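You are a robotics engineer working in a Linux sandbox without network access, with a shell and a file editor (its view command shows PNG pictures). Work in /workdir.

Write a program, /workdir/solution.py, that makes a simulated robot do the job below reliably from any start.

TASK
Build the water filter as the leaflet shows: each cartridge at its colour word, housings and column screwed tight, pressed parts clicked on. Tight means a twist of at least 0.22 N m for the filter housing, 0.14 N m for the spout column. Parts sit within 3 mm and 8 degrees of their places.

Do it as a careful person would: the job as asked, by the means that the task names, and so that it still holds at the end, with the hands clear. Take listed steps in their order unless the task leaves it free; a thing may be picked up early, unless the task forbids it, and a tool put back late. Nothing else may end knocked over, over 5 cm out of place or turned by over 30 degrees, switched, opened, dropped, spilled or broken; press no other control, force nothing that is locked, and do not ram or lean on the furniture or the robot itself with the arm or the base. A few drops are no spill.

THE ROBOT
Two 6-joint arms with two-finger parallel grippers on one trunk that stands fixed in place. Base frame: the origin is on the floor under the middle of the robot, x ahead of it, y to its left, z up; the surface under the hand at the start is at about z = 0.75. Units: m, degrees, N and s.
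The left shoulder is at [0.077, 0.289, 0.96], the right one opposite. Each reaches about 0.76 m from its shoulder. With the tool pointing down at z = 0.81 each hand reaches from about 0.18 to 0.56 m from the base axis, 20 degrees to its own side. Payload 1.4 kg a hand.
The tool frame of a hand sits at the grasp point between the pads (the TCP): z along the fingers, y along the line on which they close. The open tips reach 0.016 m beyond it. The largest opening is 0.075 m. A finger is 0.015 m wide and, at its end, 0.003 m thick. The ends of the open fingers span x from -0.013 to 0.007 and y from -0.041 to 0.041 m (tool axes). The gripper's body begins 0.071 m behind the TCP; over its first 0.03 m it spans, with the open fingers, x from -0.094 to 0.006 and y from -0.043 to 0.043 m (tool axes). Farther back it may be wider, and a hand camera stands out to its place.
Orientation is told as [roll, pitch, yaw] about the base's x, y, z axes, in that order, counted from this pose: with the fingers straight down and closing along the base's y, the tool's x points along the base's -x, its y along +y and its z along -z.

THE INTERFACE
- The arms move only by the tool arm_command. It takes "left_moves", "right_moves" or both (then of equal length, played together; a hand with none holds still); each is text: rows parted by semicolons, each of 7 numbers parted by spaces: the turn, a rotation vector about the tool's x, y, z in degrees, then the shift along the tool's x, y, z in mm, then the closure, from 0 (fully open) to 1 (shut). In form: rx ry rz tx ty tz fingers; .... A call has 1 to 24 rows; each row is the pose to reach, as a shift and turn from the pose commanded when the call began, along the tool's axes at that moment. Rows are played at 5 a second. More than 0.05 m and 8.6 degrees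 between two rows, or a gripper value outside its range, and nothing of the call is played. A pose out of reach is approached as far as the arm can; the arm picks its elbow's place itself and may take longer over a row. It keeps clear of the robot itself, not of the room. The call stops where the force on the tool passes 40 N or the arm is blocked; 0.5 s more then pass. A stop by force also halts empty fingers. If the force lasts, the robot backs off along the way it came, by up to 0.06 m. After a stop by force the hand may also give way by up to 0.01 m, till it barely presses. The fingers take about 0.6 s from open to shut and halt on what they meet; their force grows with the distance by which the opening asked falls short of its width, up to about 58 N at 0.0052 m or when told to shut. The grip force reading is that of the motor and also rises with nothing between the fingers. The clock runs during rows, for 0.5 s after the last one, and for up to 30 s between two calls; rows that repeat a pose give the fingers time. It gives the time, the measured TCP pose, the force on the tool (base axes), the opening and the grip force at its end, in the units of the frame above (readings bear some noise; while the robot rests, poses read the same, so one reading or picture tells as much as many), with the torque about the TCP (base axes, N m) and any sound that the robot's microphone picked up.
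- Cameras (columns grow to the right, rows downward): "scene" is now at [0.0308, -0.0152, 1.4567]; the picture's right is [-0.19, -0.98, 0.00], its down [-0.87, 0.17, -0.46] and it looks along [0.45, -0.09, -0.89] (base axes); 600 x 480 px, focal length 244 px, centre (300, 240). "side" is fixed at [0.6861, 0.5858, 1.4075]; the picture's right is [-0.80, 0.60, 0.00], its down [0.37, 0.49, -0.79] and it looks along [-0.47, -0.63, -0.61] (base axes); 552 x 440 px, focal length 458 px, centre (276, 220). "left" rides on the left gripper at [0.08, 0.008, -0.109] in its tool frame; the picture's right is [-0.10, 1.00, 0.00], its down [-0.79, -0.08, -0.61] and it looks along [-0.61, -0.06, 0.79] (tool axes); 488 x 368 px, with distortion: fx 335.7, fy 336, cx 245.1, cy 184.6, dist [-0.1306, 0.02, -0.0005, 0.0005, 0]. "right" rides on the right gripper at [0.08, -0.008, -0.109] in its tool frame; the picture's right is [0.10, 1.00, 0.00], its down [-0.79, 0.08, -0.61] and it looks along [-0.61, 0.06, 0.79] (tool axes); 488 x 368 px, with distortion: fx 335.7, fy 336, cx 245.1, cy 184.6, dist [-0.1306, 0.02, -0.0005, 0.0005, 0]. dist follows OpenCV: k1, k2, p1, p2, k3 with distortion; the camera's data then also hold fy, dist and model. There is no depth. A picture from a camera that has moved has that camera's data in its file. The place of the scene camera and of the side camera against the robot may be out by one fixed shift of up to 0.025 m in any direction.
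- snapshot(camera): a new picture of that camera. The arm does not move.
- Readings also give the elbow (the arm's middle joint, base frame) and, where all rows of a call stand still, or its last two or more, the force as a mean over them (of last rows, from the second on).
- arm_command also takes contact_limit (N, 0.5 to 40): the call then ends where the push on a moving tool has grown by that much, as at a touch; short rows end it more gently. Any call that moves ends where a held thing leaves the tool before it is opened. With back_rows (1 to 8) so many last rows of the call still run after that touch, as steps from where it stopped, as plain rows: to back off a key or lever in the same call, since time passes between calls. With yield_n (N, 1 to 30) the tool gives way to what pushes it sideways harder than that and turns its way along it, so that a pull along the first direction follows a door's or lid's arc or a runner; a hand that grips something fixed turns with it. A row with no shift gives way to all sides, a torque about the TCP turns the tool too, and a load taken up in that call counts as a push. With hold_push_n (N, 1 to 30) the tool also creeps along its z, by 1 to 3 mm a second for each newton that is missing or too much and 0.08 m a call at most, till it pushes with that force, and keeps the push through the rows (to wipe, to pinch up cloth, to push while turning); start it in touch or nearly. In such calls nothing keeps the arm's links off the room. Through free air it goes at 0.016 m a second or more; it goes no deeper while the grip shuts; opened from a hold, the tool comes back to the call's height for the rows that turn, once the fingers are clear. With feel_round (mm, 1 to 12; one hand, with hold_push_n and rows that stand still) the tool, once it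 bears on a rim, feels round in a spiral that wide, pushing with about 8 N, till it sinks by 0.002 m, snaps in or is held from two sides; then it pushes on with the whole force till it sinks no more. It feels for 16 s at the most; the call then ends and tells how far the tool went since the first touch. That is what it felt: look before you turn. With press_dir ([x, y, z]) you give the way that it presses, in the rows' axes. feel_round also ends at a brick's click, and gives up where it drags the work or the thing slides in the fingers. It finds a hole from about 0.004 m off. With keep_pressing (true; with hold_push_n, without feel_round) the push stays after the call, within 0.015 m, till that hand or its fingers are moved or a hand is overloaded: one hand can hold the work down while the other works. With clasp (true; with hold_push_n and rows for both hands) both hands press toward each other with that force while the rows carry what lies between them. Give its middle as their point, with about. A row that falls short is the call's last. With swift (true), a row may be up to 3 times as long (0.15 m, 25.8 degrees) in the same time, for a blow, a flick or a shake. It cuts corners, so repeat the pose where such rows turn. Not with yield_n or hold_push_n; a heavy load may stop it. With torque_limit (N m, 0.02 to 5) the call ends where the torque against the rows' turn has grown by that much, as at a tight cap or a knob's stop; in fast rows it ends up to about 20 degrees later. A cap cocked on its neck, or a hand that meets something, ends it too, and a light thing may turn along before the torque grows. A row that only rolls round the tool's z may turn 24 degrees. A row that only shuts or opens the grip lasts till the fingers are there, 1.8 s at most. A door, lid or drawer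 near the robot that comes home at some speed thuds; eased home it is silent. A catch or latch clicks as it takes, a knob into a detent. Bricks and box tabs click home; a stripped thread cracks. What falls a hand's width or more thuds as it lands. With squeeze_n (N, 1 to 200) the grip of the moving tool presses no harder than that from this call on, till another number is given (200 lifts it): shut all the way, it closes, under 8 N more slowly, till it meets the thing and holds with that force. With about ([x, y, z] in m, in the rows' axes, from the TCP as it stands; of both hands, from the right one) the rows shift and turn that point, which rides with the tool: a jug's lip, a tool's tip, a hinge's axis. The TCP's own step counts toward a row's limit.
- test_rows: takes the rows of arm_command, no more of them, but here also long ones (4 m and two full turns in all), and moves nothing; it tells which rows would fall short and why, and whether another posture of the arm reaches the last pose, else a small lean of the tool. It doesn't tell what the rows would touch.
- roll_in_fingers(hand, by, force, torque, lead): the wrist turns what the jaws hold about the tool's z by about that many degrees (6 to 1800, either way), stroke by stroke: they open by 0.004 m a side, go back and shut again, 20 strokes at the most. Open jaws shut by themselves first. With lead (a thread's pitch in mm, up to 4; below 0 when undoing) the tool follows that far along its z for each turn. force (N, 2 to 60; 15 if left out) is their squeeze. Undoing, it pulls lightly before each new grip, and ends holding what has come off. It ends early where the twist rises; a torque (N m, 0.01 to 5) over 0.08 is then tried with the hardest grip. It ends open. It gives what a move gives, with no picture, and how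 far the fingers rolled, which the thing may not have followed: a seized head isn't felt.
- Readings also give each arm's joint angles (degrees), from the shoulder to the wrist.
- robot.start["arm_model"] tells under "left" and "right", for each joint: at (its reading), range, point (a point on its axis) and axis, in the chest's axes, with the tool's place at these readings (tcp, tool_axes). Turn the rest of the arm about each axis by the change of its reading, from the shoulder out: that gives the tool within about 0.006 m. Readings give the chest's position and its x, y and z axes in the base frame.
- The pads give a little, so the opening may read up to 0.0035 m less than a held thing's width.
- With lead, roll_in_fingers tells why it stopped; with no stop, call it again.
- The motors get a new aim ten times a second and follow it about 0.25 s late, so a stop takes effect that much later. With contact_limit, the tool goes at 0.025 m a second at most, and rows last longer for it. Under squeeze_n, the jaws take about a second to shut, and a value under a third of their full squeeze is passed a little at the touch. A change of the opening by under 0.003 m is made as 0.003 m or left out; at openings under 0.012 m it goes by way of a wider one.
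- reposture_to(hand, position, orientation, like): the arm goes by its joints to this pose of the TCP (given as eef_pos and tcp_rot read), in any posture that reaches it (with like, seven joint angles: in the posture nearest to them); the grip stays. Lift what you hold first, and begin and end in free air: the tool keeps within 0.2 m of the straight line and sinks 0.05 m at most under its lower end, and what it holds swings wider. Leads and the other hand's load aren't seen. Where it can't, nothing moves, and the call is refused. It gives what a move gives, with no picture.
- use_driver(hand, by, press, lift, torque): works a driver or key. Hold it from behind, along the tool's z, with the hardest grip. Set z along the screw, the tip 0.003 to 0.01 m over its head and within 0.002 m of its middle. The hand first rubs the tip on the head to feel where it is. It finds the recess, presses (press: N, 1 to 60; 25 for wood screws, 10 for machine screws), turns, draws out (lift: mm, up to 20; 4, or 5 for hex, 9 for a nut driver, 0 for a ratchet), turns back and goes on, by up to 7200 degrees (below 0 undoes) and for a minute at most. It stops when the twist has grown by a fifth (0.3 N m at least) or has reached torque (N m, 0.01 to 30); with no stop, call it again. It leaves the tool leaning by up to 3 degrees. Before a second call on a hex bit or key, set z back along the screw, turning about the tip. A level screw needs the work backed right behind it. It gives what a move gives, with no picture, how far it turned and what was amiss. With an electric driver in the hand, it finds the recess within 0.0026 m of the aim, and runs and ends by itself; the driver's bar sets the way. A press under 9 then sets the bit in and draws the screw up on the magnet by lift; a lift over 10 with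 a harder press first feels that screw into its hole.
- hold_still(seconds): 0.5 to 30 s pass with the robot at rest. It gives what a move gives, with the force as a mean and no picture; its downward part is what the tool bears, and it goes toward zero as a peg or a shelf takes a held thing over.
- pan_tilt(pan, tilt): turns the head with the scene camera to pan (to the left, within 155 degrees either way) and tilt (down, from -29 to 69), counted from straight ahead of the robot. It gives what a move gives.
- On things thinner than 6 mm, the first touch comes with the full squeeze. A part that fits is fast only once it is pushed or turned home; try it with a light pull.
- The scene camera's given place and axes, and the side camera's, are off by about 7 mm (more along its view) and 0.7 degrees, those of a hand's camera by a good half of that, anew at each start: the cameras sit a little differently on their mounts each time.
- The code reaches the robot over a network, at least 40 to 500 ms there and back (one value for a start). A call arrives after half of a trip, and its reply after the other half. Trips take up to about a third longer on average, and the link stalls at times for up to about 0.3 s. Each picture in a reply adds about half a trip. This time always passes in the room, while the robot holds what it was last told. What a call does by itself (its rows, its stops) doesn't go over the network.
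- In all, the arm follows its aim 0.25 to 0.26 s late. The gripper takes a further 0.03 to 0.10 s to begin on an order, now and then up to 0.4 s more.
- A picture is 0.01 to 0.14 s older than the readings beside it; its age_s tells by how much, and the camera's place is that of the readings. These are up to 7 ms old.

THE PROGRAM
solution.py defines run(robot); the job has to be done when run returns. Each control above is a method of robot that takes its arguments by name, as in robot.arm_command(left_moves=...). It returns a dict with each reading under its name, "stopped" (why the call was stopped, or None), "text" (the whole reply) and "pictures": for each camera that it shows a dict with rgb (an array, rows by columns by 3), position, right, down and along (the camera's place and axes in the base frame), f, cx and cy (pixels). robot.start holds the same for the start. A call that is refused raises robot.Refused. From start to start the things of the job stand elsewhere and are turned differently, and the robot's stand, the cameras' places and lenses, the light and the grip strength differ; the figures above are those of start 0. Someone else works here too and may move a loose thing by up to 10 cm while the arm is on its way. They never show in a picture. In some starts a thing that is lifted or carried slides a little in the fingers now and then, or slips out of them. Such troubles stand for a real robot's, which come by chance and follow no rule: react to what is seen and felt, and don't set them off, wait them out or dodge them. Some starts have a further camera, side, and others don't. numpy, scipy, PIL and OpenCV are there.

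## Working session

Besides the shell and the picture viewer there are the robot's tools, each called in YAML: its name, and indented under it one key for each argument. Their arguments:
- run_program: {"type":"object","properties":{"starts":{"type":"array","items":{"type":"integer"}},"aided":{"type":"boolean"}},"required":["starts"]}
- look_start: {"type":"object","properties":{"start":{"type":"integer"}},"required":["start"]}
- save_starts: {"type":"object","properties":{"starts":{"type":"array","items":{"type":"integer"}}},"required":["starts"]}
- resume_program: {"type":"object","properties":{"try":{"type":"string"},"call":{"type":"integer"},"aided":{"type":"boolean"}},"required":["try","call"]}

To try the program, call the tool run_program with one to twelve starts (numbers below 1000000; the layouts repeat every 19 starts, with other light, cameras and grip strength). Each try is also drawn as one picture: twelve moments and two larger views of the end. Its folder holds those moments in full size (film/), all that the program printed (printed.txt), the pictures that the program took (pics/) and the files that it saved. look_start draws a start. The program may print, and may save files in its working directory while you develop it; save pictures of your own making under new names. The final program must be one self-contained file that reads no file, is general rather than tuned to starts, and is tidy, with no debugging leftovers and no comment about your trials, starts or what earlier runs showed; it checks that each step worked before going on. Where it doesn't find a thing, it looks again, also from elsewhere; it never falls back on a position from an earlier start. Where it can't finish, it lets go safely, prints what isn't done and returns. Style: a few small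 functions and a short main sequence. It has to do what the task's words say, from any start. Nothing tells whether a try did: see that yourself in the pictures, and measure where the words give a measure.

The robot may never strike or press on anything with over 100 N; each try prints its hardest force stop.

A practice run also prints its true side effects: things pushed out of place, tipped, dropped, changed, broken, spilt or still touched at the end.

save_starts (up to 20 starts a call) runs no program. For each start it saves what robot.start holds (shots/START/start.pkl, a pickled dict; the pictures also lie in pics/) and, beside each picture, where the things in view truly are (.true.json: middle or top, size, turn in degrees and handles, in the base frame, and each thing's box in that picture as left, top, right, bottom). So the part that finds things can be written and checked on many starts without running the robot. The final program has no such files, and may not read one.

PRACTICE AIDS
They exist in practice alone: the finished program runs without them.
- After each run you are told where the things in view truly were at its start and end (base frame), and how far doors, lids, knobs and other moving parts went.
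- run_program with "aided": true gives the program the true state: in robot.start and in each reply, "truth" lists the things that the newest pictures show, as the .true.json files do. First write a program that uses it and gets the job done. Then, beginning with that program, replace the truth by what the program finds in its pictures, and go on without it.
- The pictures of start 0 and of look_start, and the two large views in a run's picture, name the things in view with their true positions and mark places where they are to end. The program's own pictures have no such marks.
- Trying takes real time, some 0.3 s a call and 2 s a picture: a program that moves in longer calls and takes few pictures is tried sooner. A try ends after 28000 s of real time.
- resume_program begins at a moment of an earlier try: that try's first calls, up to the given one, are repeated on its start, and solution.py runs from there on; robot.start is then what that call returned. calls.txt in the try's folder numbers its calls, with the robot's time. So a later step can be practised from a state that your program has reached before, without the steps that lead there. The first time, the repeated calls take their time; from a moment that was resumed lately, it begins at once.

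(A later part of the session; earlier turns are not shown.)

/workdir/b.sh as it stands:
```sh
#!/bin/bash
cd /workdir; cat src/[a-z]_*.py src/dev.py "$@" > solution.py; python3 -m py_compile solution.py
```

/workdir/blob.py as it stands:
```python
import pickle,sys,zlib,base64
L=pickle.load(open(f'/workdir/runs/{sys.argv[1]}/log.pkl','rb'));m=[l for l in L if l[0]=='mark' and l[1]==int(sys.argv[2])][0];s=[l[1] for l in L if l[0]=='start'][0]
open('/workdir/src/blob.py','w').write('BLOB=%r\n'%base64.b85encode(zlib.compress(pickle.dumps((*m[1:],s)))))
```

run_program:
  starts: [4]
  aided: true

```text
start 4: the program ran to its end; ended at 182 s after 83 calls; force stops 0; side effects: none; picture: runs/021_start4/film.png
truly, at the start (base frame, m): filter base middle [0.45, -0.04, 0.776], turned -90.0 degrees; housing seal middle [0.505, -0.245, 0.763], turned -90.0 degrees; sediment cartridge middle [0.39, 0.289, 0.808], turned -13.0 degrees; cartridge cap middle [0.305, 0.345, 0.761], turned -90.0 degrees; housing seal middle [0.505, -0.335, 0.763], turned -90.0 degrees; carbon cartridge middle [0.4, 0.165, 0.808], turned -90.0 degrees; cartridge cap middle [0.305, 0.255, 0.761], turned -90.0 degrees; housing seal middle [0.505, -0.425, 0.763], turned -90.0 degrees; mineral cartridge middle [0.4, 0.345, 0.808], turned -90.0 degrees; cartridge cap middle [0.305, 0.165, 0.761], turned -90.0 degrees; inlet strainer middle [0.305, -0.235, 0.764], turned -90.0 degrees; flow limiter middle [0.4, -0.235, 0.764], turned -90.0 degrees; filter housing middle [0.623, 0.341, 0.816], turned 94.0 degrees; filter housing middle [0.5, 0.255, 0.82], turned -90.0 degrees; filter housing middle [0.5, 0.165, 0.82], turned -90.0 degrees; inlet elbow middle [0.313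, -0.3, 0.772], turned -90.0 degrees
truly, at the end (base frame, m): filter base middle [0.45, -0.04, 0.776], turned -90.0 degrees; housing seal middle [0.505, -0.245, 0.763], turned -90.0 degrees; sediment cartridge middle [0.39, 0.289, 0.808], turned -13.0 degrees; cartridge cap middle [0.305, 0.345, 0.761], turned -90.0 degrees; housing seal middle [0.505, -0.335, 0.763], turned -90.0 degrees; carbon cartridge middle [0.4, 0.165, 0.808], turned -90.0 degrees; cartridge cap middle [0.305, 0.255, 0.761], turned -90.0 degrees; housing seal middle [0.505, -0.425, 0.763], turned -90.0 degrees; mineral cartridge middle [0.4, 0.345, 0.808], turned -90.0 degrees; cartridge cap middle [0.305, 0.165, 0.761], turned -90.0 degrees; inlet strainer middle [0.305, -0.235, 0.764], turned -90.0 degrees; flow limiter middle [0.4, -0.235, 0.764], turned -90.0 degrees; filter housing middle [0.623, 0.341, 0.816], turned 94.0 degrees; filter housing middle [0.5, 0.255, 0.82], turned -90.0 degrees; filter housing middle [0.5, 0.165, 0.82], turned -90.0 degrees; inlet elbow middle [0.313, -0.3, 0.772], turned -90.0 degrees
EXC
```

```bash
cd /workdir && cut -c1-170 runs/021_start4/dev.txt | tail -60
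```

```text
  find_base right True [ 0.4 -0. ] True
  cal 1 True [ 0.1  0.4  0.1  2.  -2.3 -0.6]
  cal 2 True [-0.3 -0.2 -0.1 -1.7 -0.1 -2.9]
  cal 3 True [ 0.2 -0.   0.2 -0.3 -0.1  0.4]
  cal 4 True [-0.1 -0.2  0.   0.3 -0.4  0.3]
  cal 5 True [-0.1  0.  -0.   0.5 -0.3 -0.1]
  find_base left True [ 0.4 -0. ] True
  cal 1 True [ 0.1  0.1  0.3 -0.3 -0.5  0.3]
  cal 2 True [-0.2 -0.2  0.2 -0.7 -0.6 -1. ]
  cal 3 True [-0.1 -0.2 -0.2 -0.3 -0.3 -0.3]
  cal 4 True [-0.2 -0.   0.2  1.1  1.   0.2]
  cal 5 True [ 0.1 -0.1  0.1 -1.1  0.  -0.6]
  found housing 0.49 [621. 344. 753.] 0
  found housing 0.42 [501. 256. 753.] 0
  found housing 0.39 [501. 166. 753.] 0
  found orange cartridge 0.35 [399. 346. 753.] 0
  found black cartridge 0.40 [399. 169. 753.] 0
  found white cartridge 0.40 [390. 293. 753.] 0
  found cap 0.44 [306. 256. 753.] 0
  found cap 0.44 [306. 350. 753.] 0
  found cap 0.38 [306. 166. 753.] 0
  found knob 0.51 [ 312. -374.  753.] 0
  found limiter 0.49 [ 402. -236.  753.] 0
  found seal 0.46 [ 510. -430.  758.] 0
  found seal 0.40 [ 510. -334.  758.] 0
  found seal 0.39 [ 510. -245.  758.] 0
  found column 0.50 [ 444. -316.  753.] 0
  found elbow 0.57 [ 321. -302.  753.] -174
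  found strainer 0.51 [ 306. -236.  753.] 0
  found spout 0.42 [ 418. -442.  753.] 180
MARK 80 t=145 step 1 seal cpu 40
  plan seal [ 510. -245.  758.] 0.0 right direct p20 y7 p20 y23 level -1
Traceback (most recent call last):
  File "solution.py", line 1713, in run
    try: _run(spy)
         ~~~~^^^^^
  File "solution.py", line 1649, in run
    persist(bench, mount, kind, flat(*place + UP * PARTS[kind].seat * MM, -np.pi / 2))
    ~~~~~~~^^^^^^^^^^^^^^^^^^^^^^^^^^^^^^^^^^^^^^^^^^^^^^^^^^^^^^^^^^^^^^^^^^^^^^^^^^^
  File "solution.py", line 1634, in persist
    return action(bench, *arguments)
  File "solution.py", line 1603, in mount
    hand = next((hand for hand in bench.hands if hand.load), None) or fetch(bench, kind, seat)
                                                                      ~~~~~^^^^^^^^^^^^^^^^^^^
  File "solution.py", line 1368, in fetch
    if not locate(bench, hand, thing, 14 * MM):
           ~~~~~~^^^^^^^^^^^^^^^^^^^^^^^^^^^^^
  File "solution.py", line 1283, in locate
    T, quality = bench.measure(hand.look(), thing, doubt, seek)
                 ~~~~~~~~~~~~~^^^^^^^^^^^^^^^^^^^^^^^^^^^^^^^^^
  File "solution.py", line 994, in measure
    self.mask(view, T, shape)
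    ~~~~~~~~~^^^^^^^^^^^^^^^^
  File "solution.py", line 989, in mask
    view.mask([carry(thing.pose(), thing.shape.corners) for thing in others] + [carry(self.rig.base(), BOX)] * beside_base)
                                                                               ~~~~~~~~~~~~~~~~~~~~~~~~~~~~~~^~~~~~~~~~~~~
TypeError: can't multiply sequence by non-int of type 'numpy.bool'

END 83 t=182 cpu 40
```

```bash
cd /workdir && sed -i 's/\* beside_base)/* int(beside_base))/' src/h_bench.py && python3 blob.py 021_start4 80 && ./b.sh src/blob.py && sed -n 78,83p runs/021_start4/calls.txt | cut -c1-100
```

```text
78 141.8 s snapshot
79 145.3 s arm_command
80 145.4 s snapshot
81 177.8 s arm_command
82 181.5 s arm_command
83 181.6 s snapshot
```

resume_program:
  try: "021_start4"
  call: 80
  aided: true

```text
start 4: the program ran to its end; ended at 2037 s after 888 calls; force stops 3, the hardest at 41 N; side effects: none; picture: runs/022_start4/film.png
truly, at the start (base frame, m): filter base middle [0.45, -0.04, 0.776], turned -90.0 degrees; housing seal middle [0.505, -0.245, 0.763], turned -90.0 degrees; sediment cartridge middle [0.39, 0.289, 0.808], turned -13.0 degrees; cartridge cap middle [0.305, 0.345, 0.761], turned -90.0 degrees; housing seal middle [0.505, -0.335, 0.763], turned -90.0 degrees; carbon cartridge middle [0.4, 0.165, 0.808], turned -90.0 degrees; cartridge cap middle [0.305, 0.255, 0.761], turned -90.0 degrees; housing seal middle [0.505, -0.425, 0.763], turned -90.0 degrees; mineral cartridge middle [0.4, 0.345, 0.808], turned -90.0 degrees; cartridge cap middle [0.305, 0.165, 0.761], turned -90.0 degrees; inlet strainer middle [0.305, -0.235, 0.764], turned -90.0 degrees; flow limiter middle [0.4, -0.235, 0.764], turned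 -90.0 degrees; filter housing middle [0.623, 0.341, 0.816], turned 94.0 degrees; filter housing middle [0.5, 0.255, 0.82], turned -90.0 degrees; filter housing middle [0.5, 0.165, 0.82], turned -90.0 degrees; inlet elbow middle [0.313, -0.3, 0.772], turned -90.0 degrees
truly, at the end (base frame, m): filter base middle [0.454, -0.041, 0.776], turned -89.0 degrees; housing seal middle [0.478, -0.123, 0.782], turned -68.0 degrees; sediment cartridge middle [0.474, 0.041, 0.834], turned -43.0 degrees; cartridge cap middle [0.474, 0.042, 0.887], turned -133.0 degrees; housing seal middle [0.477, -0.041, 0.782], turned -50.0 degrees; carbon cartridge middle [0.476, -0.04, 0.834], turned -107.0 degrees; cartridge cap middle [0.476, -0.041, 0.887], turned -88.0 degrees; housing seal middle [0.474, 0.041, 0.782], turned -30.0 degrees; mineral cartridge middle [0.479, -0.123, 0.834], turned -66.0 degrees; cartridge cap middle [0.478, -0.124, 0.887], turned -127.0 degrees; inlet strainer middle [0.412, -0.001, 0.79], turned -44.0 degrees; filter housing middle [0.475, 0.041, 0.851], turned 48.0 degrees; filter housing middle [0.477, -0.041, 0.851], turned -123.0 degrees; filter housing middle [0.479, -0.123, 0.851], turned -104.0 degrees; inlet elbow middle [0.405, -0.001, 0.799], turned -91.0 degrees; spout column middle [0.414, -0.083, 0.817], turned -69.0 degrees
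Stopped: the knob could not be brought to its place. Not mounted: knob, spout
```

```bash
cd /workdir && wc runs/022_start4/dev.txt && cut -c1-150 runs/022_start4/dev.txt | sed 's/  */ /g' | head -190
```

```text
  415  4382 22763 runs/022_start4/dev.txt
MARK 80 t=0 step 1 seal cpu 1
 plan seal [ 510. -245. 758.] 0.0 right direct p20 y7 p20 y23 level -1
 #83 fit seal q 0.66 seen 0.96 [-0.1 0.2 0. ] [-2.3 1.4 3.5] z 761.5
 at grasp [ 0. 0. 0. 0.4 0.7 -0.2]
 width 5.1 of 4.3
 #89 fit seal held q 0.68 seen 0.74 [ 2.3 0.4 -0.1] [-1.5 0.9 1.6] z 818.6
 base True [ 0.1 -0.1 -0.1]
 release [-0.3 0.4 -0.3 -1.4 -1.5 21.2]
 base True [-0. 0.3 0.5]
 seal flat 0.35 hang 0.97 60
 pinch right p20 y60
 at [ 0.2 0.1 -0. -0.3 0.3 -1.1]
 width 7.7
 base True [ 0.2 -1.1 -0.6]
 seal flat 0.93 hang 0.55 285
MARK 100 t=188 step 2 seal cpu 2
 plan seal [ 510. -334. 758.] 0.0 right direct p20 y-4 p20 y32 level -1
 #102 fit seal q 0.69 seen 0.62 [-1.3 0.6 -0. ] [-10.2 9.7 2.1] z 760.1
 plan seal [ 500. -325. 760.] 0.0 right direct p19 y-3 p20 y32 level -1
 #104 fit seal q 0.69 seen 0.36 [ 0.5 -1.5 0.1] [0.3 0.8 2. ] z 762.1
 at grasp [ 0.3 -0.3 0.1 -0.9 -0.7 -2.3]
 width 3.2 of 4.3
 #110 fit seal held q 0.65 seen 0.82 [-1.2 1.6 0. ] [-1. -0.2 0.1] z 813.5
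 base True [-0.2 0.6 0.2]
 release [-0.1 0.2 -0. -0.3 -0.9 15. ]
 base True [-0.1 0.1 0.5]
 seal flat 0.96 hang 0.55 240
MARK 115 t=213 step 3 seal cpu 3
 plan seal [ 510. -430. 758.] 0.0 right direct p20 y-16 p20 y40 level -1
 #117 fit seal q 0.69 seen 1.00 [-0.2 0.2 -0. ] [-6. 17.1 3.3] z 761.3
 plan seal [ 504. -413. 761.] 0.0 right direct p20 y-14 p20 y40 level -1
 #119 fit seal q 0.67 seen 0.94 [ 0.4 0.1 -0. ] [0.4 1.3 0.9] z 762.2
 at grasp [0.1 0.4 0.1 2.2 0.3 0.8]
 width 4.5 of 4.3
 #125 fit seal held q 0.67 seen 0.75 [-0.6 -0. -0.1] [-0.7 0.9 1.6] z 811.1
 base True [-0. -0.2 -0.2]
 release [ 0.2 0. -0.1 -0.5 -0.3 21.5]
 base True [-0.2 0.2 0.3]
 seal flat 0.22 hang 0.86 120
 pinch left p10 y-60
 at [ 0.2 0.4 -0.1 2.7 -1.3 -0.5]
 width 8.2
 base True [ 0.2 0.1 -0.3]
 seal flat 0.94 hang 0.62 240
MARK 137 t=264 step 4 orange cartridge cpu 5
 plan orange cartridge [399. 346. 753.] 2.2 left direct p34 y-67 p34 y-45 level 50
 #139 fit orange ca q 0.43 seen 0.76 [-0.1 0.1 -0.1] [ 0.9 0.3 -0.5] z 752.5
 #142 fit orange ca q 0.45 seen 0.83 [-0.2 0.3 -0.1] [-0.6 1.1 0.3] z 753.3
 at grasp [ 0.3 -0. 0.1 -1.6 1.3 2. ]
 width 37.1 of 38.0
 #147 fit orange ca held q 0.48 seen 0.53 [-0.5 0.4 0. ] [-0.7 0.1 -0.1] z 809.2
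 base False [ 0. 0. -0.]
 base True [ 0.2 -0.8 0.8]
 #151 fit orange ca held q 0.52 seen 0.53 [0.1 0. 0. ] [-0. 0.1 0. ] z 807.1
 base False [ 0. 0. -0.]
 peck tries 1 miss [0.2 0.4] depth 10.5
 lowered [-0.1 -0.3 0. 2. -0.8 0.7]
 pushed [-0.1 -0.3 0. 1.5 -0.9 -0.8]
 base False [ 0. 0. -0.]
 #159 fit orange ca q 0.33 seen 0.87 [-0.7 -0.2 0. ] [ 0.4 -0.5 -1.3] z 778.7
MARK 159 t=303 step 5 black cartridge cpu 6
 plan black cartridge [399. 169. 753.] 0.2 left direct p27 y-21 p27 y-39 level 50
 #161 fit black car q 0.56 seen 0.81 [-0. 0.1 0. ] [ 2.6 -2.1 -0. ] z 753.0
 #164 fit black car q 0.69 seen 0.83 [-0. 0.2 0. ] [-1.5 -0.9 -0.3] z 752.7
 at grasp [0.1 0.5 0.1 1.7 0.7 1.1]
 width 37.1 of 38.0
 #168 fit black car held q 0.67 seen 0.52 [-0.2 0.3 -0. ] [-0.1 -0.2 0.3] z 809.0
 base True [-0.3 0.9 -1.2]
 peck tries 4 miss [-1.1 0.3] depth 9.5
 lowered [-0. 0.1 0. 0.8 -0.1 0.5]
 pushed [ 0.1 0.1 0.2 0.5 -0.3 -1.1]
 base False [-0. 0. 0.]
 #179 fit black car q 0.57 seen 0.97 [-0.2 -0.4 0.1] [ 1. 0.7 -0.8] z 779.2
MARK 179 t=338 step 6 white cartridge cpu 7
 plan white cartridge [390. 293. 753.] 0.0 left direct p20 y-1 p20 y-32 level 50
 #181 fit white car q 0.66 seen 0.88 [-0. -0.1 -0. ] [-0.3 -0.4 0.9] z 753.9
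 #184 fit white car q 0.67 seen 0.92 [ 0.1 -0.3 -0.2] [0.2 0.6 0.1] z 753.1
 at grasp [-0.2 0.5 -0.2 2.8 -0.9 -1.9]
 width 36.6 of 38.0
 #188 fit white car held q 0.72 seen 0.52 [0.8 1.4 0. ] [0.2 0.3 0.1] z 811.7
 base True [ 0.1 -0.1 0.1]
 peck tries 1 miss [0. 0.2] depth 9.5
 lowered [ 0.1 0.2 -0.1 0.8 -0.5 -0.6]
 pushed [ 0.2 0.2 -0.1 0.7 -0.1 -1.8]
 base True [ 0.2 -0.4 0.9]
 #196 fit white car q 0.60 seen 1.00 [0.1 0.2 0.1] [ 0.1 -0. -1. ] z 779.0
MARK 196 t=367 step 7 cap cpu 8
 plan cap [306. 166. 753.] 0.0 right direct p20 y62 p20 y23 level 4
 #199 fit cap q 0.65 seen 1.00 [-0. -0.1 -0. ] [-3.9 -0.1 0.3] z 753.3
 #202 fit cap q 0.72 seen 1.00 [-0. -0.1 -0. ] [ 1.2 -0.3 -0.1] z 752.9
 at grasp [ 0.1 -0.1 -0.1 0.4 -0.2 -0.3]
 width 21.6 of 23.6
 #206 fit cap held q 0.48 seen 0.55 [0.2 0.5 0. ] [ 1.5 0.7 -0.6] z 901.4
 base True [-0.1 0.6 -0.5]
 #206 fit orange ca q 0.47 seen 0.74 [-0.3 -0. 0. ] [ 1.1 -0.2 -0.8] z 779.2
 peck tries 2 miss [-0.2 0.2] depth 8.2
 push 3 -2.0 [-0.1, -0.8, 5.3]
 push 8 -2.9 [1.3, -0.1, 11.5]
 push 13 -3.7 [-0.3, -0.8, 14.2]
 push 18 -4.8 [0.5, -0.3, 20.3]
 push 22 -7.2 [-1.0, -0.5, 22.9]
 push 26 -12.0 [-0.2, 0.6, 28.2]
 push 30 -13.0 [-0.2, 0.0, 33.2]
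 eased [ 0.1 -0.6 -0.1 1.2 0.1 -1.8]
 base True [ 0. -0.3 0.2]
 #221 fit cap q 0.68 seen 1.00 [-0.4 -0.1 -0. ] [ 0.4 -1. -1.2] z 878.8
MARK 221 t=413 step 8 cap cpu 9
 plan cap [306. 256. 753.] 0.5 left direct p27 y-40 p27 y-39 level 4
 #224 fit cap q 0.69 seen 1.00 [-0. -0. 0.] [-2.6 0.6 0.9] z 753.9
 #227 fit cap q 0.65 seen 1.00 [ 0. -0.1 0. ] [0.8 0.2 0.4] z 753.4
 at grasp [ 0.1 -0.1 0.4 -0.7 -1.6 -0. ]
 width 21.4 of 23.6
 #231 fit cap held q 0.55 seen 0.59 [ 0.3 -2.1 0. ] [ 1.6 -1.5 -1.3] z 898.1
 base False [0. 0. 0.]
 #231 fit black car q 0.51 seen 0.75 [ 0. -0.1 -0. ] [-1.1 -0.7 -0.3] z 779.7
 peck tries 1 miss [-0.3 -0.1] depth 2.8
 peck tries 1 miss [ 0.3 -0.3] depth 7.2
 push 3 -2.3 [2.5, -0.7, 4.0]
 push 8 -5.0 [-0.7, 1.6, 10.4]
 push 13 -6.3 [-0.5, 1.6, 15.3]
 push 18 -8.0 [-2.1, 2.5, 20.0]
 push 22 -11.7 [-2.9, 1.8, 24.2]
 #242 451s stopped in row 4 (left hand): the arm was blocked; the commanded pose is now the measured 
 push 26 -2.4 [-1.4, 0.2, 0.2]
 #243 453s stopped in row 6 (left hand): the arm was blocked; the commanded pose is now the measured 
 push 30 -2.3 [1.1, 0.2, 3.9]
 eased [ 0.4 -0.3 0.2 -0.5 -0.8 -2.6]
 base True [-0.4 1.4 -1.4]
 #248 fit cap q 0.65 seen 1.00 [-0. 0.2 -0. ] [ 0.1 -0.2 -1.2] z 878.8
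MARK 248 t=459 step 9 cap cpu 10
 plan cap [306. 350. 753.] 0.0 left direct p20 y11 p20 y-32 level 4
 #250 fit cap q 0.65 seen 1.00 [-0. -0. 0.1] [-2.7 -1.1 1. ] z 754.0
 #253 fit cap q 0.68 seen 1.00 [-0. -0.1 -0. ] [ 0.6 -0.3 0.7] z 753.7
 at grasp [-0.2 0.1 0. 0.2 0.3 -0.7]
 width 21.4 of 23.6
 #257 fit cap held q 0.56 seen 0.55 [ 1.6 -1.8 0. ] [ 1.7 -1.1 -1.1] z 896.1
 base True [ 0.2 -0.9 0.6]
 #257 fit white car q 0.55 seen 0.74 [ 0.1 -0.2 0. ] [ 0.3 -0.4 -0.3] z 779.7
 peck tries 1 miss [-0.6 0.7] depth 2.5
 peck tries 1 miss [-0.7 -0.7] depth 9.4
 push 3 -2.8 [1.6, -0.5, 6.9]
 push 8 -4.0 [1.3, -0.3, 10.6]
 push 13 -5.2 [0.5, -0.1, 16.2]
 push 18 -6.9 [0.5, -0.3, 20.4]
 push 22 -8.9 [-0.5, 1.1, 23.7]
 push 26 -14.0 [-0.8, 0.4, 27.4]
 #269 497s stopped in row 4 (left hand): the arm was blocked; the commanded pose is now the measured 
 push 30 -2.6 [-1.2, 1.1, 1.2]
 eased [ 0.5 -0.2 0.1 0.1 0.5 -2.9]
 base True [ 0.2 -0.7 0.6]
 #274 fit cap q 0.65 seen 1.00 [-0.1 0. 0. ] [ 0.6 -0.4 -0.8] z 879.2
MARK 274 t=503 step 10 housing cpu 11
 plan housing [501. 166. 753.] 2.6 right direct p48 y47 p48 y38 level 69
 #277 fit housing q 0.45 seen 0.59 [-0. 0.1 0. ] [-0.7 2.3 -0.3] z 752.7
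 #280 fit housing q 0.28 seen 0.32 [0. 0. 0.2] [-0.9 0.5 2.1] z 755.1
 at grasp [ 0.2 0.4 0.2 5.3 -1.7 2.7]
 width 52.0 of 53.0
 #285 fit housing held q 0.51 seen 0.45 [1.1 1.1 0. ] [-1.5 0.4 3. ] z 904.5
 base False [0. 0. 0.]
 #285 fit orange ca q 0.00 seen 0.00 [ 0. 0. -0.] [0. 0. 0.] z 780.0
 base True [-0.1 0.3 -0.3]
 #289 fit housing held q 0.54 seen 0.45 [-0.2 0.1 0. ] [-0.3 -0.8 0.5] z 902.6
 base False [-0. 0. 0.]
 #289 fit orange ca q 0.00 seen 0.00 [ 0. 0. -0.] [0. 0. 0.] z 780.0
 peck tries 2 miss [-0.7 0.6] depth -2.6
 thread height 12.3 lift 1.5
 strokes right p27 y93 140 level 118
 base True [-0. 0.3 0.1]
 #302 fit housing q 0.55 seen 0.59 [ 0.1 -0.2 0. ] [ 1.1 0.3 -2.3] z 790.7
 stroke False 0..140 turned 140 False [-0.1, 0.02, 0.06] [ 0.4 0.7 -2.7] 
 stroke False 0..140 turned 280 False [0.26, -0.12, 0.05] [ 1. -0.5 0.2] 
 stroke False 0..140 turned 420 False [0.03, -0.09, 0.03] [ 0.1 -0.4 -0.2] 
 stroke False 0..140 turned 560 False [-0.08, 0.07, 0.04] [1.7 0.1 0.3] 
 stroke False 0..140 turned 700 False [0.1, -0.11, 0.05] [0.7 0.2 0. ] 
 stroke False 0..140 turned 840 False [0.17, -0.08, -0.03] [-0. -0.9 -0.5] 
 stroke False 0..140 turned 980 False [0.27, -0.25, -0.02] [ 1.4 1.1 -0.6] 
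 stroke False 0..64 turned 1043 True [0.16, 0.05, -0.1] [ 0.6 -2.1 0.6] 
 stroke True 55..56 turned 1044 True [0.12, 0.07, -0.04] [ 0.2 -0.7 0.5] 
 base True [-0.1 -0.3 0.6]
 #350 fit housing q 0.54 seen 0.60 [ 0.3 -0.8 -0. ] [ 0.3 0.1 -1.6] z 782.4
MARK 350 t=717 step 11 housing cpu 13
 plan housing [501. 256. 753.] 1.2 left direct p34 y-6 p34 y-24 level 69
 #353 fit housing q 0.58 seen 0.60 [0. 0. 0.] [ 0.3 0.6 -0.7] z 752.3
 #356 fit housing q 0.39 seen 0.56 [ 0.1 -0. 0.2] [ 2.6 0.6 -1. ] z 752.0
 at grasp [ 0. 0.3 0.1 1.6 -0.1 -2.5]
 width 53.0 of 53.0
 #360 fit housing held q 0.44 seen 0.53 [-0.3 -0.9 0. ] [ 0.3 -0.8 1. ] z 900.8
 base False [0. 0. 0.]
 #360 fit black car q 0.20 seen 0.04 [ 0. -0.1 -0. ] [ 3.1 -3.6 0.1] z 780.1
 base True [ 0.2 -0.2 -0.7]
```

```bash
cd /workdir && ls -l --time-style=full-iso src/blob.py src/j_skills.py runs/021_start4/printed.txt runs/022_start4/printed.txt runs/022_start4/log.pkl | cut -c24-; cut -c1-150 runs/022_start4/dev.txt | sed 's/  */ /g' | tail -n +191 | grep -v "stroke False.*False"
```

```text
t        4 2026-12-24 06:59:48.959353709 +0000 runs/021_start4/printed.txt
t 60461315 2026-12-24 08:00:09.939191095 +0000 runs/022_start4/log.pkl
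t       78 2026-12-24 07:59:43.947192263 +0000 runs/022_start4/printed.txt
t    21058 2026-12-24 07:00:13.163352622 +0000 src/blob.py
t    16447 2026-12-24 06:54:15.223368697 +0000 src/j_skills.py
 #364 fit housing held q 0.47 seen 0.53 [-0.1 -0.2 -0. ] [ 0. -0.2 -0.1] z 901.8
 base False [0. 0. 0.]
 #364 fit black car q 0.12 seen 0.02 [-0.1 0. -0. ] [-4.4 -6.8 0. ] z 780.0
 peck tries 1 miss [-0.5 0.7] depth 0.1
 thread height 9.9 lift -0.2
 strokes right p41 y102 140 level 118
 base False [0. 0. 0.]
 #377 fit housing q 0.50 seen 0.59 [ 0.1 -0. 0. ] [ 0.5 0.5 -0.6] z 792.4
 stroke False 0..74 turned 1053 True [-0.07, 0.02, -0.01] [-0.9 -1.9 1.4] 
 stroke True 55..59 turned 1058 True [-0.02, 0.04, -0.03] [-0. -3.1 -0.4] 
 base False [0. 0. 0.]
 #425 fit housing q 0.52 seen 0.60 [ 0.3 -0.8 -0. ] [ 0.3 0.1 -0.3] z 783.7
MARK 425 t=930 step 12 housing cpu 16
 plan housing [621. 344. 753.] 0.9 left direct p27 y4 p27 y-17 level 69
 #428 fit housing q 0.50 seen 0.60 [-0. 0. -6.6] [ 0.5 1.1 -2.5] z 750.5
 plan housing [622. 345. 750.] 0.8 left direct p27 y5 p27 y-17 level 69
 #430 fit housing q 0.55 seen 0.60 [-0. 0. 5.] [ 0.9 1.6 -3.3] z 749.7
 #433 fit housing q 0.43 seen 0.59 [ 0. -0. 0.] [ 0.1 -0.4 -1.8] z 751.2
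 at grasp [-0. 0.6 -0.1 3.9 -0.4 3.5]
 width 53.1 of 53.0
 #438 fit housing held q 0.56 seen 0.59 [0.1 0.3 0. ] [-0.2 -0.1 -0.8] z 900.2
 base False [0. 0. 0.]
 #438 fit white car q 0.37 seen 0.08 [ 0. -0.1 -0. ] [ 6.4 -2. 0.2] z 780.2
 base True [-0. 0.4 -0.5]
 #442 fit housing held q 0.51 seen 0.60 [0. 0.2 0. ] [ 0.2 -0.2 -0.4] z 898.9
 base False [-0. -0. 0.]
 #442 fit white car q 0.17 seen 0.03 [-0. 0. 0.] [ 3.8 -0.9 -0. ] z 780.0
 peck tries 4 miss [-0. -1.2] depth 1.2
 thread height 8.7 lift 1.4
 strokes left p41 y38 140 level 118
 base False [-0. -0. 0.]
 #457 fit housing q 0.57 seen 0.60 [ 0.1 -0.2 0. ] [ 0.7 0. -1. ] z 792.0
 stroke False 0..66 turned 1044 True [0.2, -0.09, 0.06] [1. 0.8 0.3] 
 stroke True 55..57 turned 1046 True [0.04, -0.13, 0.1] [ 0.6 1.5 -0.1] 
 base False [-0. -0. 0.]
 #505 fit housing q 0.58 seen 0.59 [ 0.2 -1. -0. ] [0.3 0.1 0.2] z 784.2
MARK 505 t=1147 step 13 strainer cpu 18
 plan strainer [ 306. -236. 753.] 1.4 left direct p41 y-65 p41 y-25 level 10
 #507 fit strainer q 0.52 seen 1.00 [-0. -0. -0.] [-12.3 -2.4 0.9] z 753.9
 plan strainer [ 294. -238. 754.] 1.4 left direct p41 y-66 p41 y-25 level 10
 #509 fit strainer q 0.61 seen 1.00 [ 0. -0. 0.] [ 1.2 -6.2 -1.3] z 751.7
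 #512 fit strainer q 0.55 seen 1.00 [ 0. -0. 0.] [ 1.1 0.4 -0.1] z 752.9
 at grasp [ 0. 0.5 0.1 2.3 -1.2 1.1]
 width 11.7 of 12.8
 #516 fit strainer held q 0.66 seen 0.63 [ 1.6 -0.5 0. ] [-3.7 3. 1.5] z 804.5
 base True [ 0.3 -1.9 0.8]
 peck tries 3 miss [-0.1 0.9] depth 4.7
 lowered [-0.1 -0.4 0. 2.1 -1.2 3.4]
 pushed [-0.2 -0.3 -0.1 1.8 -1. 3.2]
 base True [-0. 0.8 0.2]
 #526 fit strainer q 0.52 seen 1.00 [ 0.1 0.1 -0. ] [-0.4 -0.4 1. ] z 781.0
MARK 526 t=1183 step 14 limiter cpu 20
 plan limiter [ 402. -236. 753.] 1.4 right direct p41 y11 p41 y17 level 10
 #529 fit limiter q 0.61 seen 1.00 [-0. -0. -0.] [-12.5 2.4 0.1] z 753.1
 plan limiter [ 390. -233. 753.] 1.4 right direct p41 y11 p41 y17 level 10
 #531 fit limiter q 0.62 seen 1.00 [-0. -0. 0.] [0.3 0.4 0.4] z 753.4
 #534 fit limiter q 0.33 seen 1.00 [-0. -0. 0.] [-0.2 -1.2 0.2] z 753.2
 at grasp [-0.1 0.3 -0.2 0.8 0.9 0.3]
 width 11.7 of 12.4
 #538 fit limiter held q 0.41 seen 0.56 [-1.3 -1.3 0. ] [-0.9 -0.3 0.8] z 802.1
 base True [-0.1 0.7 -0.5]
 peck tries 1 miss [ 0.1 -0.8] depth 5.9
 lowered [ 0.1 -0.1 -0.1 0.9 0.4 2.7]
 pushed [-0. -0. -0. 0.3 0.2 2.3]
 base True [-0.1 0.5 0.4]
 #546 fit limiter q 0.58 seen 1.00 [-0.2 0.2 0. ] [-0. -0.1 -0.4] z 779.6
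MARK 546 t=1215 step 15 elbow cpu 21
 plan elbow [ 321. -302. 753.] 3.7 right direct p41 y26 p41 y20 level 14
 #548 fit elbow q 0.59 seen 1.00 [ 0. -0.2 -0.8] [-7. 3.7 0.9] z 753.9
 #551 fit elbow q 0.50 seen 1.00 [-0.2 -0.1 1. ] [-1.6 0.2 1.8] z 754.8
 at grasp [ 0.6 0. 0.7 -0.1 -1.8 2.2]
 width 27.8 of 29.0
 #555 fit elbow held q 0.68 seen 0.69 [ 0.2 -0.9 0.1] [-0.9 0.2 0.5] z 807.3
 base True [ 0. -0.7 -0.7]
 peck tries 1 miss [-0.8 0.4] depth 6.2
 push 3 1.3 [1.1, 1.1, 3.5]
 push 8 -0.2 [-0.7, -0.7, 9.6]
 push 13 -1.8 [-0.5, -0.3, 14.2]
 #561 1240s {'heard': 'snap'}
 push 18 -5.5 snap [-0.7, -1.6, 22.2]
 eased [ 0. 0.1 -0.4 -1.1 0.7 0.6]
 base True [-0.1 0.8 1.3]
 #566 fit elbow q 0.61 seen 1.00 [-0. -0.4 -3.7] [ 0.9 0.2 -0.2] z 779.8
MARK 566 t=1247 step 16 column cpu 22
 plan column [ 444. -316. 753.] 1.7 right direct p34 y-2 p34 y32 level 34
 #568 fit column q 0.48 seen 0.81 [-0. -0. -0.] [-9. 8.2 0. ] z 753.0
 plan column [ 435. -308. 753.] 1.7 right direct p34 y-1 p34 y32 level 34
 #570 fit column q 0.50 seen 0.84 [-0. -0.1 0. ] [ 0.6 1.1 -0.1] z 752.9
 #573 fit column q 0.58 seen 1.00 [-0. 0.2 -0. ] [ 1.6 -0.3 -1.2] z 751.8
 at grasp [-0. 0.4 -0.2 2.5 0.4 -0.9]
 width 29.1 of 30.0
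 #577 fit column held q 0.23 seen 0.83 [-0.4 0.3 -0. ] [-0.4 -0.3 0.6] z 809.3
 base True [ 0. -0.4 -0.7]
 peck tries 3 miss [-0. -0.9] depth 1.3
 peck tries 1 miss [0.7 0. ] depth 6.7
 thread height 4.1 lift 1.2
 strokes right p41 y62 120 level 42
 base False [0. 0. 0.]
 #594 fit column q 0.46 seen 0.81 [-0.1 -0. 0. ] [ 0.4 -0.5 -1.3] z 784.7
 stroke False 0..66 turned 1026 True [0.18, -0.01, -0.13] [-0.7 -0.3 0.3] snap
 stroke True 45..48 turned 1029 True [-0.02, 0.05, -0.11] [-1. 2.1 -1.4] snap
 base False [0. 0. 0.]
 #647 fit column q 0.49 seen 0.81 [-0.4 -0. 0. ] [ 0.1 -0.2 -0.3] z 779.7
MARK 647 t=1456 step 17 knob cpu 26
 plan knob [ 312. -374. 753.] 1.1 right direct p34 y-31 p34 y10 level 5
 #648 1460s {'right hand out of reach, approached as far as the arm can': "row 15 (row 15: the arm would meet the robot's body; short by 0.009 m a
 #649 fit knob q 0.59 seen 1.00 [-0. -0. -0.2] [-5.8 6.9 3.1] z 756.1
 plan knob [ 307. -367. 756.] 1.3 right direct p34 y-45 p34 y10 level 5
 #651 fit knob q 0.49 seen 1.00 [-0. -0. -0.] [ 0.1 -0.3 2.8] z 755.8
 #654 fit knob q 0.24 seen 1.00 [-0. 0. -0.] [ 0.1 -0.2 2.3] z 755.3
 at grasp [ 0.3 0.3 -0.1 2. -0.6 0.3]
 width 24.6 of 26.0
 #658 fit knob held q 0.31 seen 0.59 [-0.7 -2.1 0. ] [ 0.2 -0.1 0.7] z 799.7
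 base True [ 0.2 -0.4 -1.5]
 peck tries 2 miss [-0.6 -0.7] depth 4.0
 peck tries 1 miss [-0.4 -0.8] depth -0.2
 peck tries 1 miss [ 0.6 -0.1] depth 4.9
 push 3 3.5 [0.0, 0.4, 3.3]
 push 8 1.3 [-1.3, -1.3, 6.8]
 push 13 -0.0 [-3.1, -1.2, 12.4]
 push 18 -1.0 [-4.6, -4.3, 18.9]
 push 22 -6.3 [-4.0, -2.1, 20.3]
 push 26 -7.9 [-7.1, -4.4, 27.8]
 push 30 -8.7 [-8.0, -4.4, 32.7]
 eased [ 0. -1.4 -0.9 2.6 -0.2 1.1]
 MISHAP the knob did not click
 #681 fit knob held q 0.35 seen 0.57 [-1.3 -2.7 -0.1] [-0. -0.2 0.6] z 800.8
 base False [-0. -0. 0.]
 base True [-0. -0.5 0. ]
 #685 fit knob held q 0.38 seen 0.57 [-0.4 -2.1 -0. ] [-0.5 -0.3 0.8] z 800.7
 base False [ 0. -0. 0.]
 peck tries 10 miss [2. 3.] depth -2.7
 peck tries 6 miss [0.1 0.2] depth -4.6
 peck tries 10 miss [-6. -2.1] depth -3.4
 #722 1587s stopped in row 9 (right hand): the force on the tool passed its limit at 41 N (the reading 
 MISHAP stopped in row 9 (right hand): the force on the tool passed its limit at 41 N (the readings are from after the stop); the commanded pose is n
 #726 fit knob held q 0.47 seen 0.57 [ 0.1 -0.5 0. ] [-0.6 0.1 0.6] z 769.9
 put down [ 0.2 -0.3 -0. 1.2 0.2 5. ]
 plan knob [ 439. -307. 752.] 1.0 right direct p34 y-1 p34 y10 level 5
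 #734 fit knob q 0.59 seen 1.00 [-0. -0.1 -0. ] [1.1 1.4 2.2] z 755.2
 #737 fit knob q 0.39 seen 1.00 [-0. -0. -0.] [ 0.5 -0.5 0.6] z 753.6
 at grasp [ 0.3 0.5 -0.1 2.6 -0. -0.4]
 width 24.6 of 26.0
 #741 fit knob held q 0.33 seen 0.59 [-1.2 -1.1 -0. ] [1.1 0.2 0. ] z 798.3
 base False [ 0. -0. 0.]
 base True [0.4 0.4 1.1]
 #745 fit knob held q 0.33 seen 0.57 [-0.2 -2. -0. ] [-0.2 -0.1 0.5] z 801.4
 base True [ 0. 0.5 -0. ]
 peck tries 4 miss [-0.8 -1. ] depth 3.4
 peck tries 2 miss [-0.3 0.7] depth -0.2
 peck tries 2 miss [-0.2 0.7] depth 2.9
 peck tries 1 miss [ 0.1 -0.3] depth -0.3
 peck tries 1 miss [ 0.8 -0.6] depth 0.1
 peck tries 3 miss [ 0.6 -0.3] depth -1.9
 peck tries 1 miss [ 0.3 -0.5] depth -2.4
 MISHAP the knob did not go in
 #778 fit knob held q 0.37 seen 0.55 [-0.2 -2.4 -0. ] [-1. -0.3 1.1] z 805.1
 base False [ 0. -0. -0.]
 base True [-0. -0.3 0.1]
 #782 fit knob held q 0.36 seen 0.55 [ 1. -1.4 -0. ] [-0.3 -0. 0.3] z 801.4
 base True [ 0.1 0.2 -0. ]
 peck tries 10 miss [4. 3.6] depth -3.5
 peck tries 1 miss [0. 0.6] depth -5.9
 peck tries 10 miss [-5.3 -0.7] depth -3.2
 #818 1755s stopped in row 3 (right hand): the force on the tool passed its limit at 41 N (the reading 
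 peck tries 8 miss [-1.2 -0.5] depth -5.9
 peck tries 10 miss [ 0.3 -5.5] depth -5.4
 peck tries 10 miss [-4.1 7.4] depth -0.8
 #850 1822s stopped in row 10 (right hand): the arm was blocked (hand on something outside); the comma 
 MISHAP stopped in row 10 (right hand): the arm was blocked (hand on something outside); the commanded pose is now the measured one
 #854 fit knob held q 0.49 seen 0.55 [-0.3 -0.4 -0. ] [-0.4 -0. 0.4] z 770.4
 put down [ 0.1 0.5 -0.4 -1.9 -0.1 5.2]
 plan knob [ 436. -307. 752.] 1.1 right direct p34 y-1 p34 y10 level 5
 #862 fit knob q 0.59 seen 1.00 [ 0. -0. -0.] [-0.4 -0.1 2.3] z 755.3
 #865 fit knob q 0.40 seen 1.00 [-0. -0. 0.] [0.5 0.2 0.9] z 753.9
 at grasp [-0. 0.2 -0.2 1.3 0.2 -1.4]
 width 24.6 of 26.0
 #869 fit knob held q 0.43 seen 0.59 [ 0.2 -5.8 0. ] [-0.6 -0.3 1.5] z 802.6
 base False [0. 0. 0.]
 base True [ 0.1 -0.1 0.9]
 #873 fit knob held q 0.41 seen 0.59 [-0.4 -1.4 -0. ] [-0.3 -0. 0.6] z 800.9
 base True [0.1 0.5 0. ]
 peck tries 10 miss [3.3 3.4] depth -3.6
 peck tries 5 miss [0.8 0.6] depth -4.6
 peck tries 10 miss [-4.8 5.2] depth -2.7
 peck tries 4 miss [-1. 0.8] depth 1.1
 peck tries 10 miss [ 3.2 -1. ] depth 0.6
 peck tries 10 miss [-4.9 2.2] depth 1.1
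 peck tries 10 miss [ 0.5 -0.8] depth 4.6
 push 3 4.9 [-3.4, 0.9, 26.2]
 push 8 4.0 [-3.2, 1.1, 32.3]
 #948 2004s stopped in row 4 (right hand): the force on the tool passed its limit at 41 N (the reading 
 push 13 13.8 [0.3, 0.0, 1.1]
 push 18 9.9 [0.9, 0.6, 18.3]
 push 22 4.6 [0.7, 0.4, 23.9]
 push 26 3.8 [-1.0, -0.4, 31.1]
 push 30 3.0 [-0.8, 0.2, 35.1]
 eased [-0.1 -2.4 -0.3 8.1 2. 12.5]
 MISHAP the knob did not click
 MISHAP the knob could not be brought to its place
 #960 fit knob held q 0.49 seen 0.59 [-0.9 -0.4 -0. ] [-0.1 -0.2 0.4] z 772.7
 put down [-0.2 -0.7 0. 1.2 0.1 4.8]
END 968 t=2037 cpu 35
```

View /workdir/runs/022_start4/film.png

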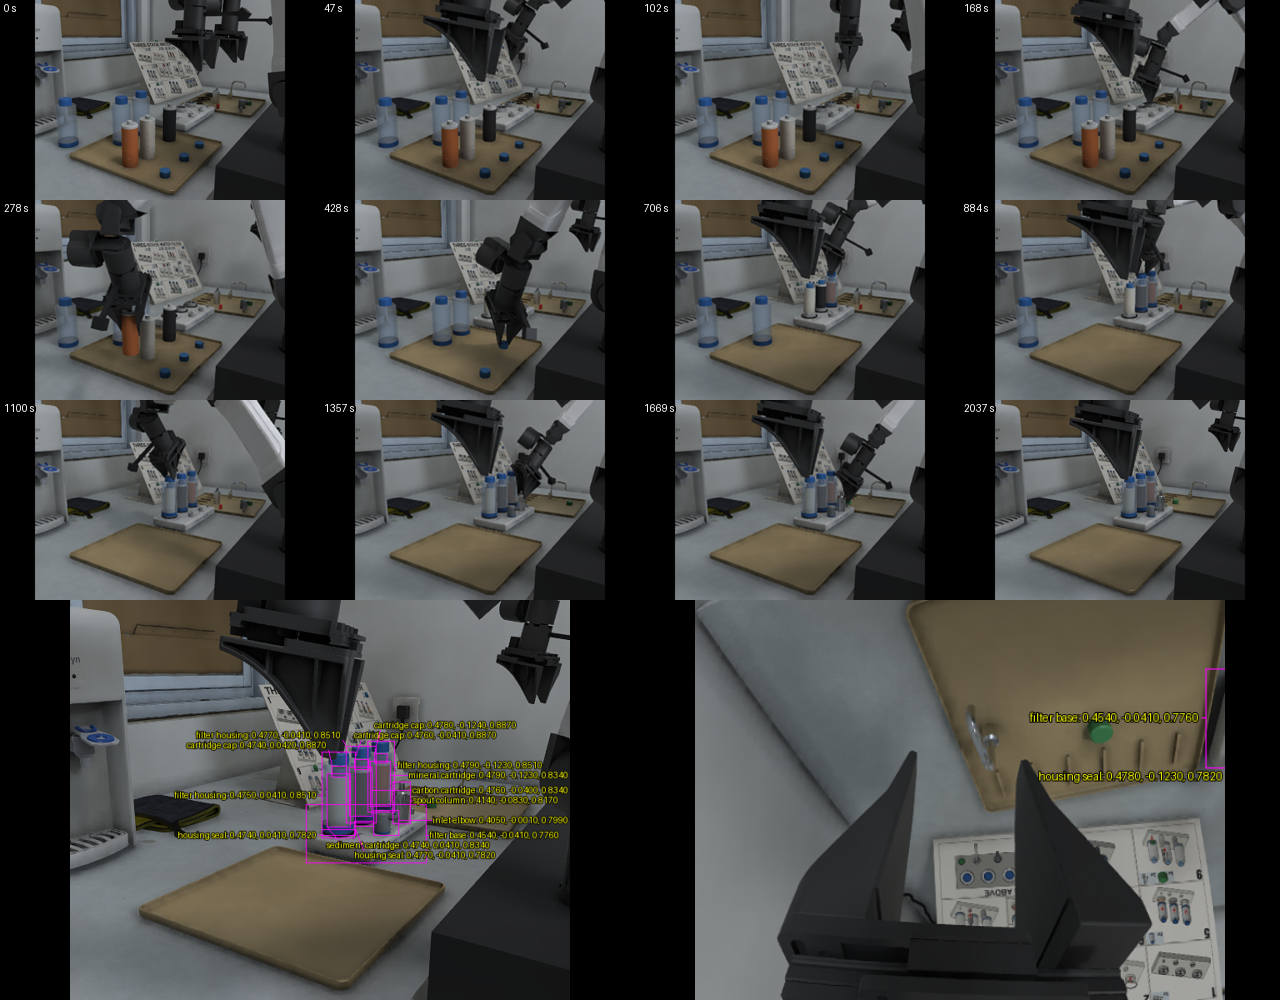

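```bash
cd /workdir; ls; wc -l src/*.py; cat b.sh; ls runs | tail -30
```

```text
__pycache__
b.sh
ba.pkl
ba.py
ba2.pkl
ba2.py
blob.py
calls.py
cm.pkl
core0.py
cov.py
cov2.py
cov3.py
dev.py
em.py
em2.py
em3.py
exp.py
fi.py
fr.py
fs.py
k2.py
kfit.py
kin.py
lay.py
mkwords.py
mos.py
off.py
old
p2.py
p3.py
pics
prof.py
reach.py
runs
shots
solution.py
src
src_v1
st.py
start0
t1.py
t2.py
t3.py
t4.py
t5.py
t6.py
t7.py
t8.py
tri.py
v
vis.py
   135 src/a_geometry.py
    26 src/b_words.py
     1 src/blob.py
   170 src/c_view.py
   139 src/d_rig.py
    60 src/dev.py
   203 src/e_hand.py
   118 src/f_shapes.py
   101 src/g_find.py
   247 src/h_bench.py
   133 src/i_plan.py
   341 src/j_skills.py
    44 src/k_job.py
  1718 total
#!/bin/bash
cd /workdir; cat src/[a-z]_*.py src/dev.py "$@" > solution.py; python3 -m py_compile solution.py
003_start0
004_start0
005_start0
005_start15
005_start4
006_start4
007_start4
008_start4
009_start4
010_start4
011_start4
012_start4
013_start4
014_start4
015_start11
016_start4
017_start4
018_start4
019_start1
019_start13
019_start16
019_start5
020_start19
020_start20
020_start26
020_start30
020_start33
020_start36
021_start4
022_start4
```

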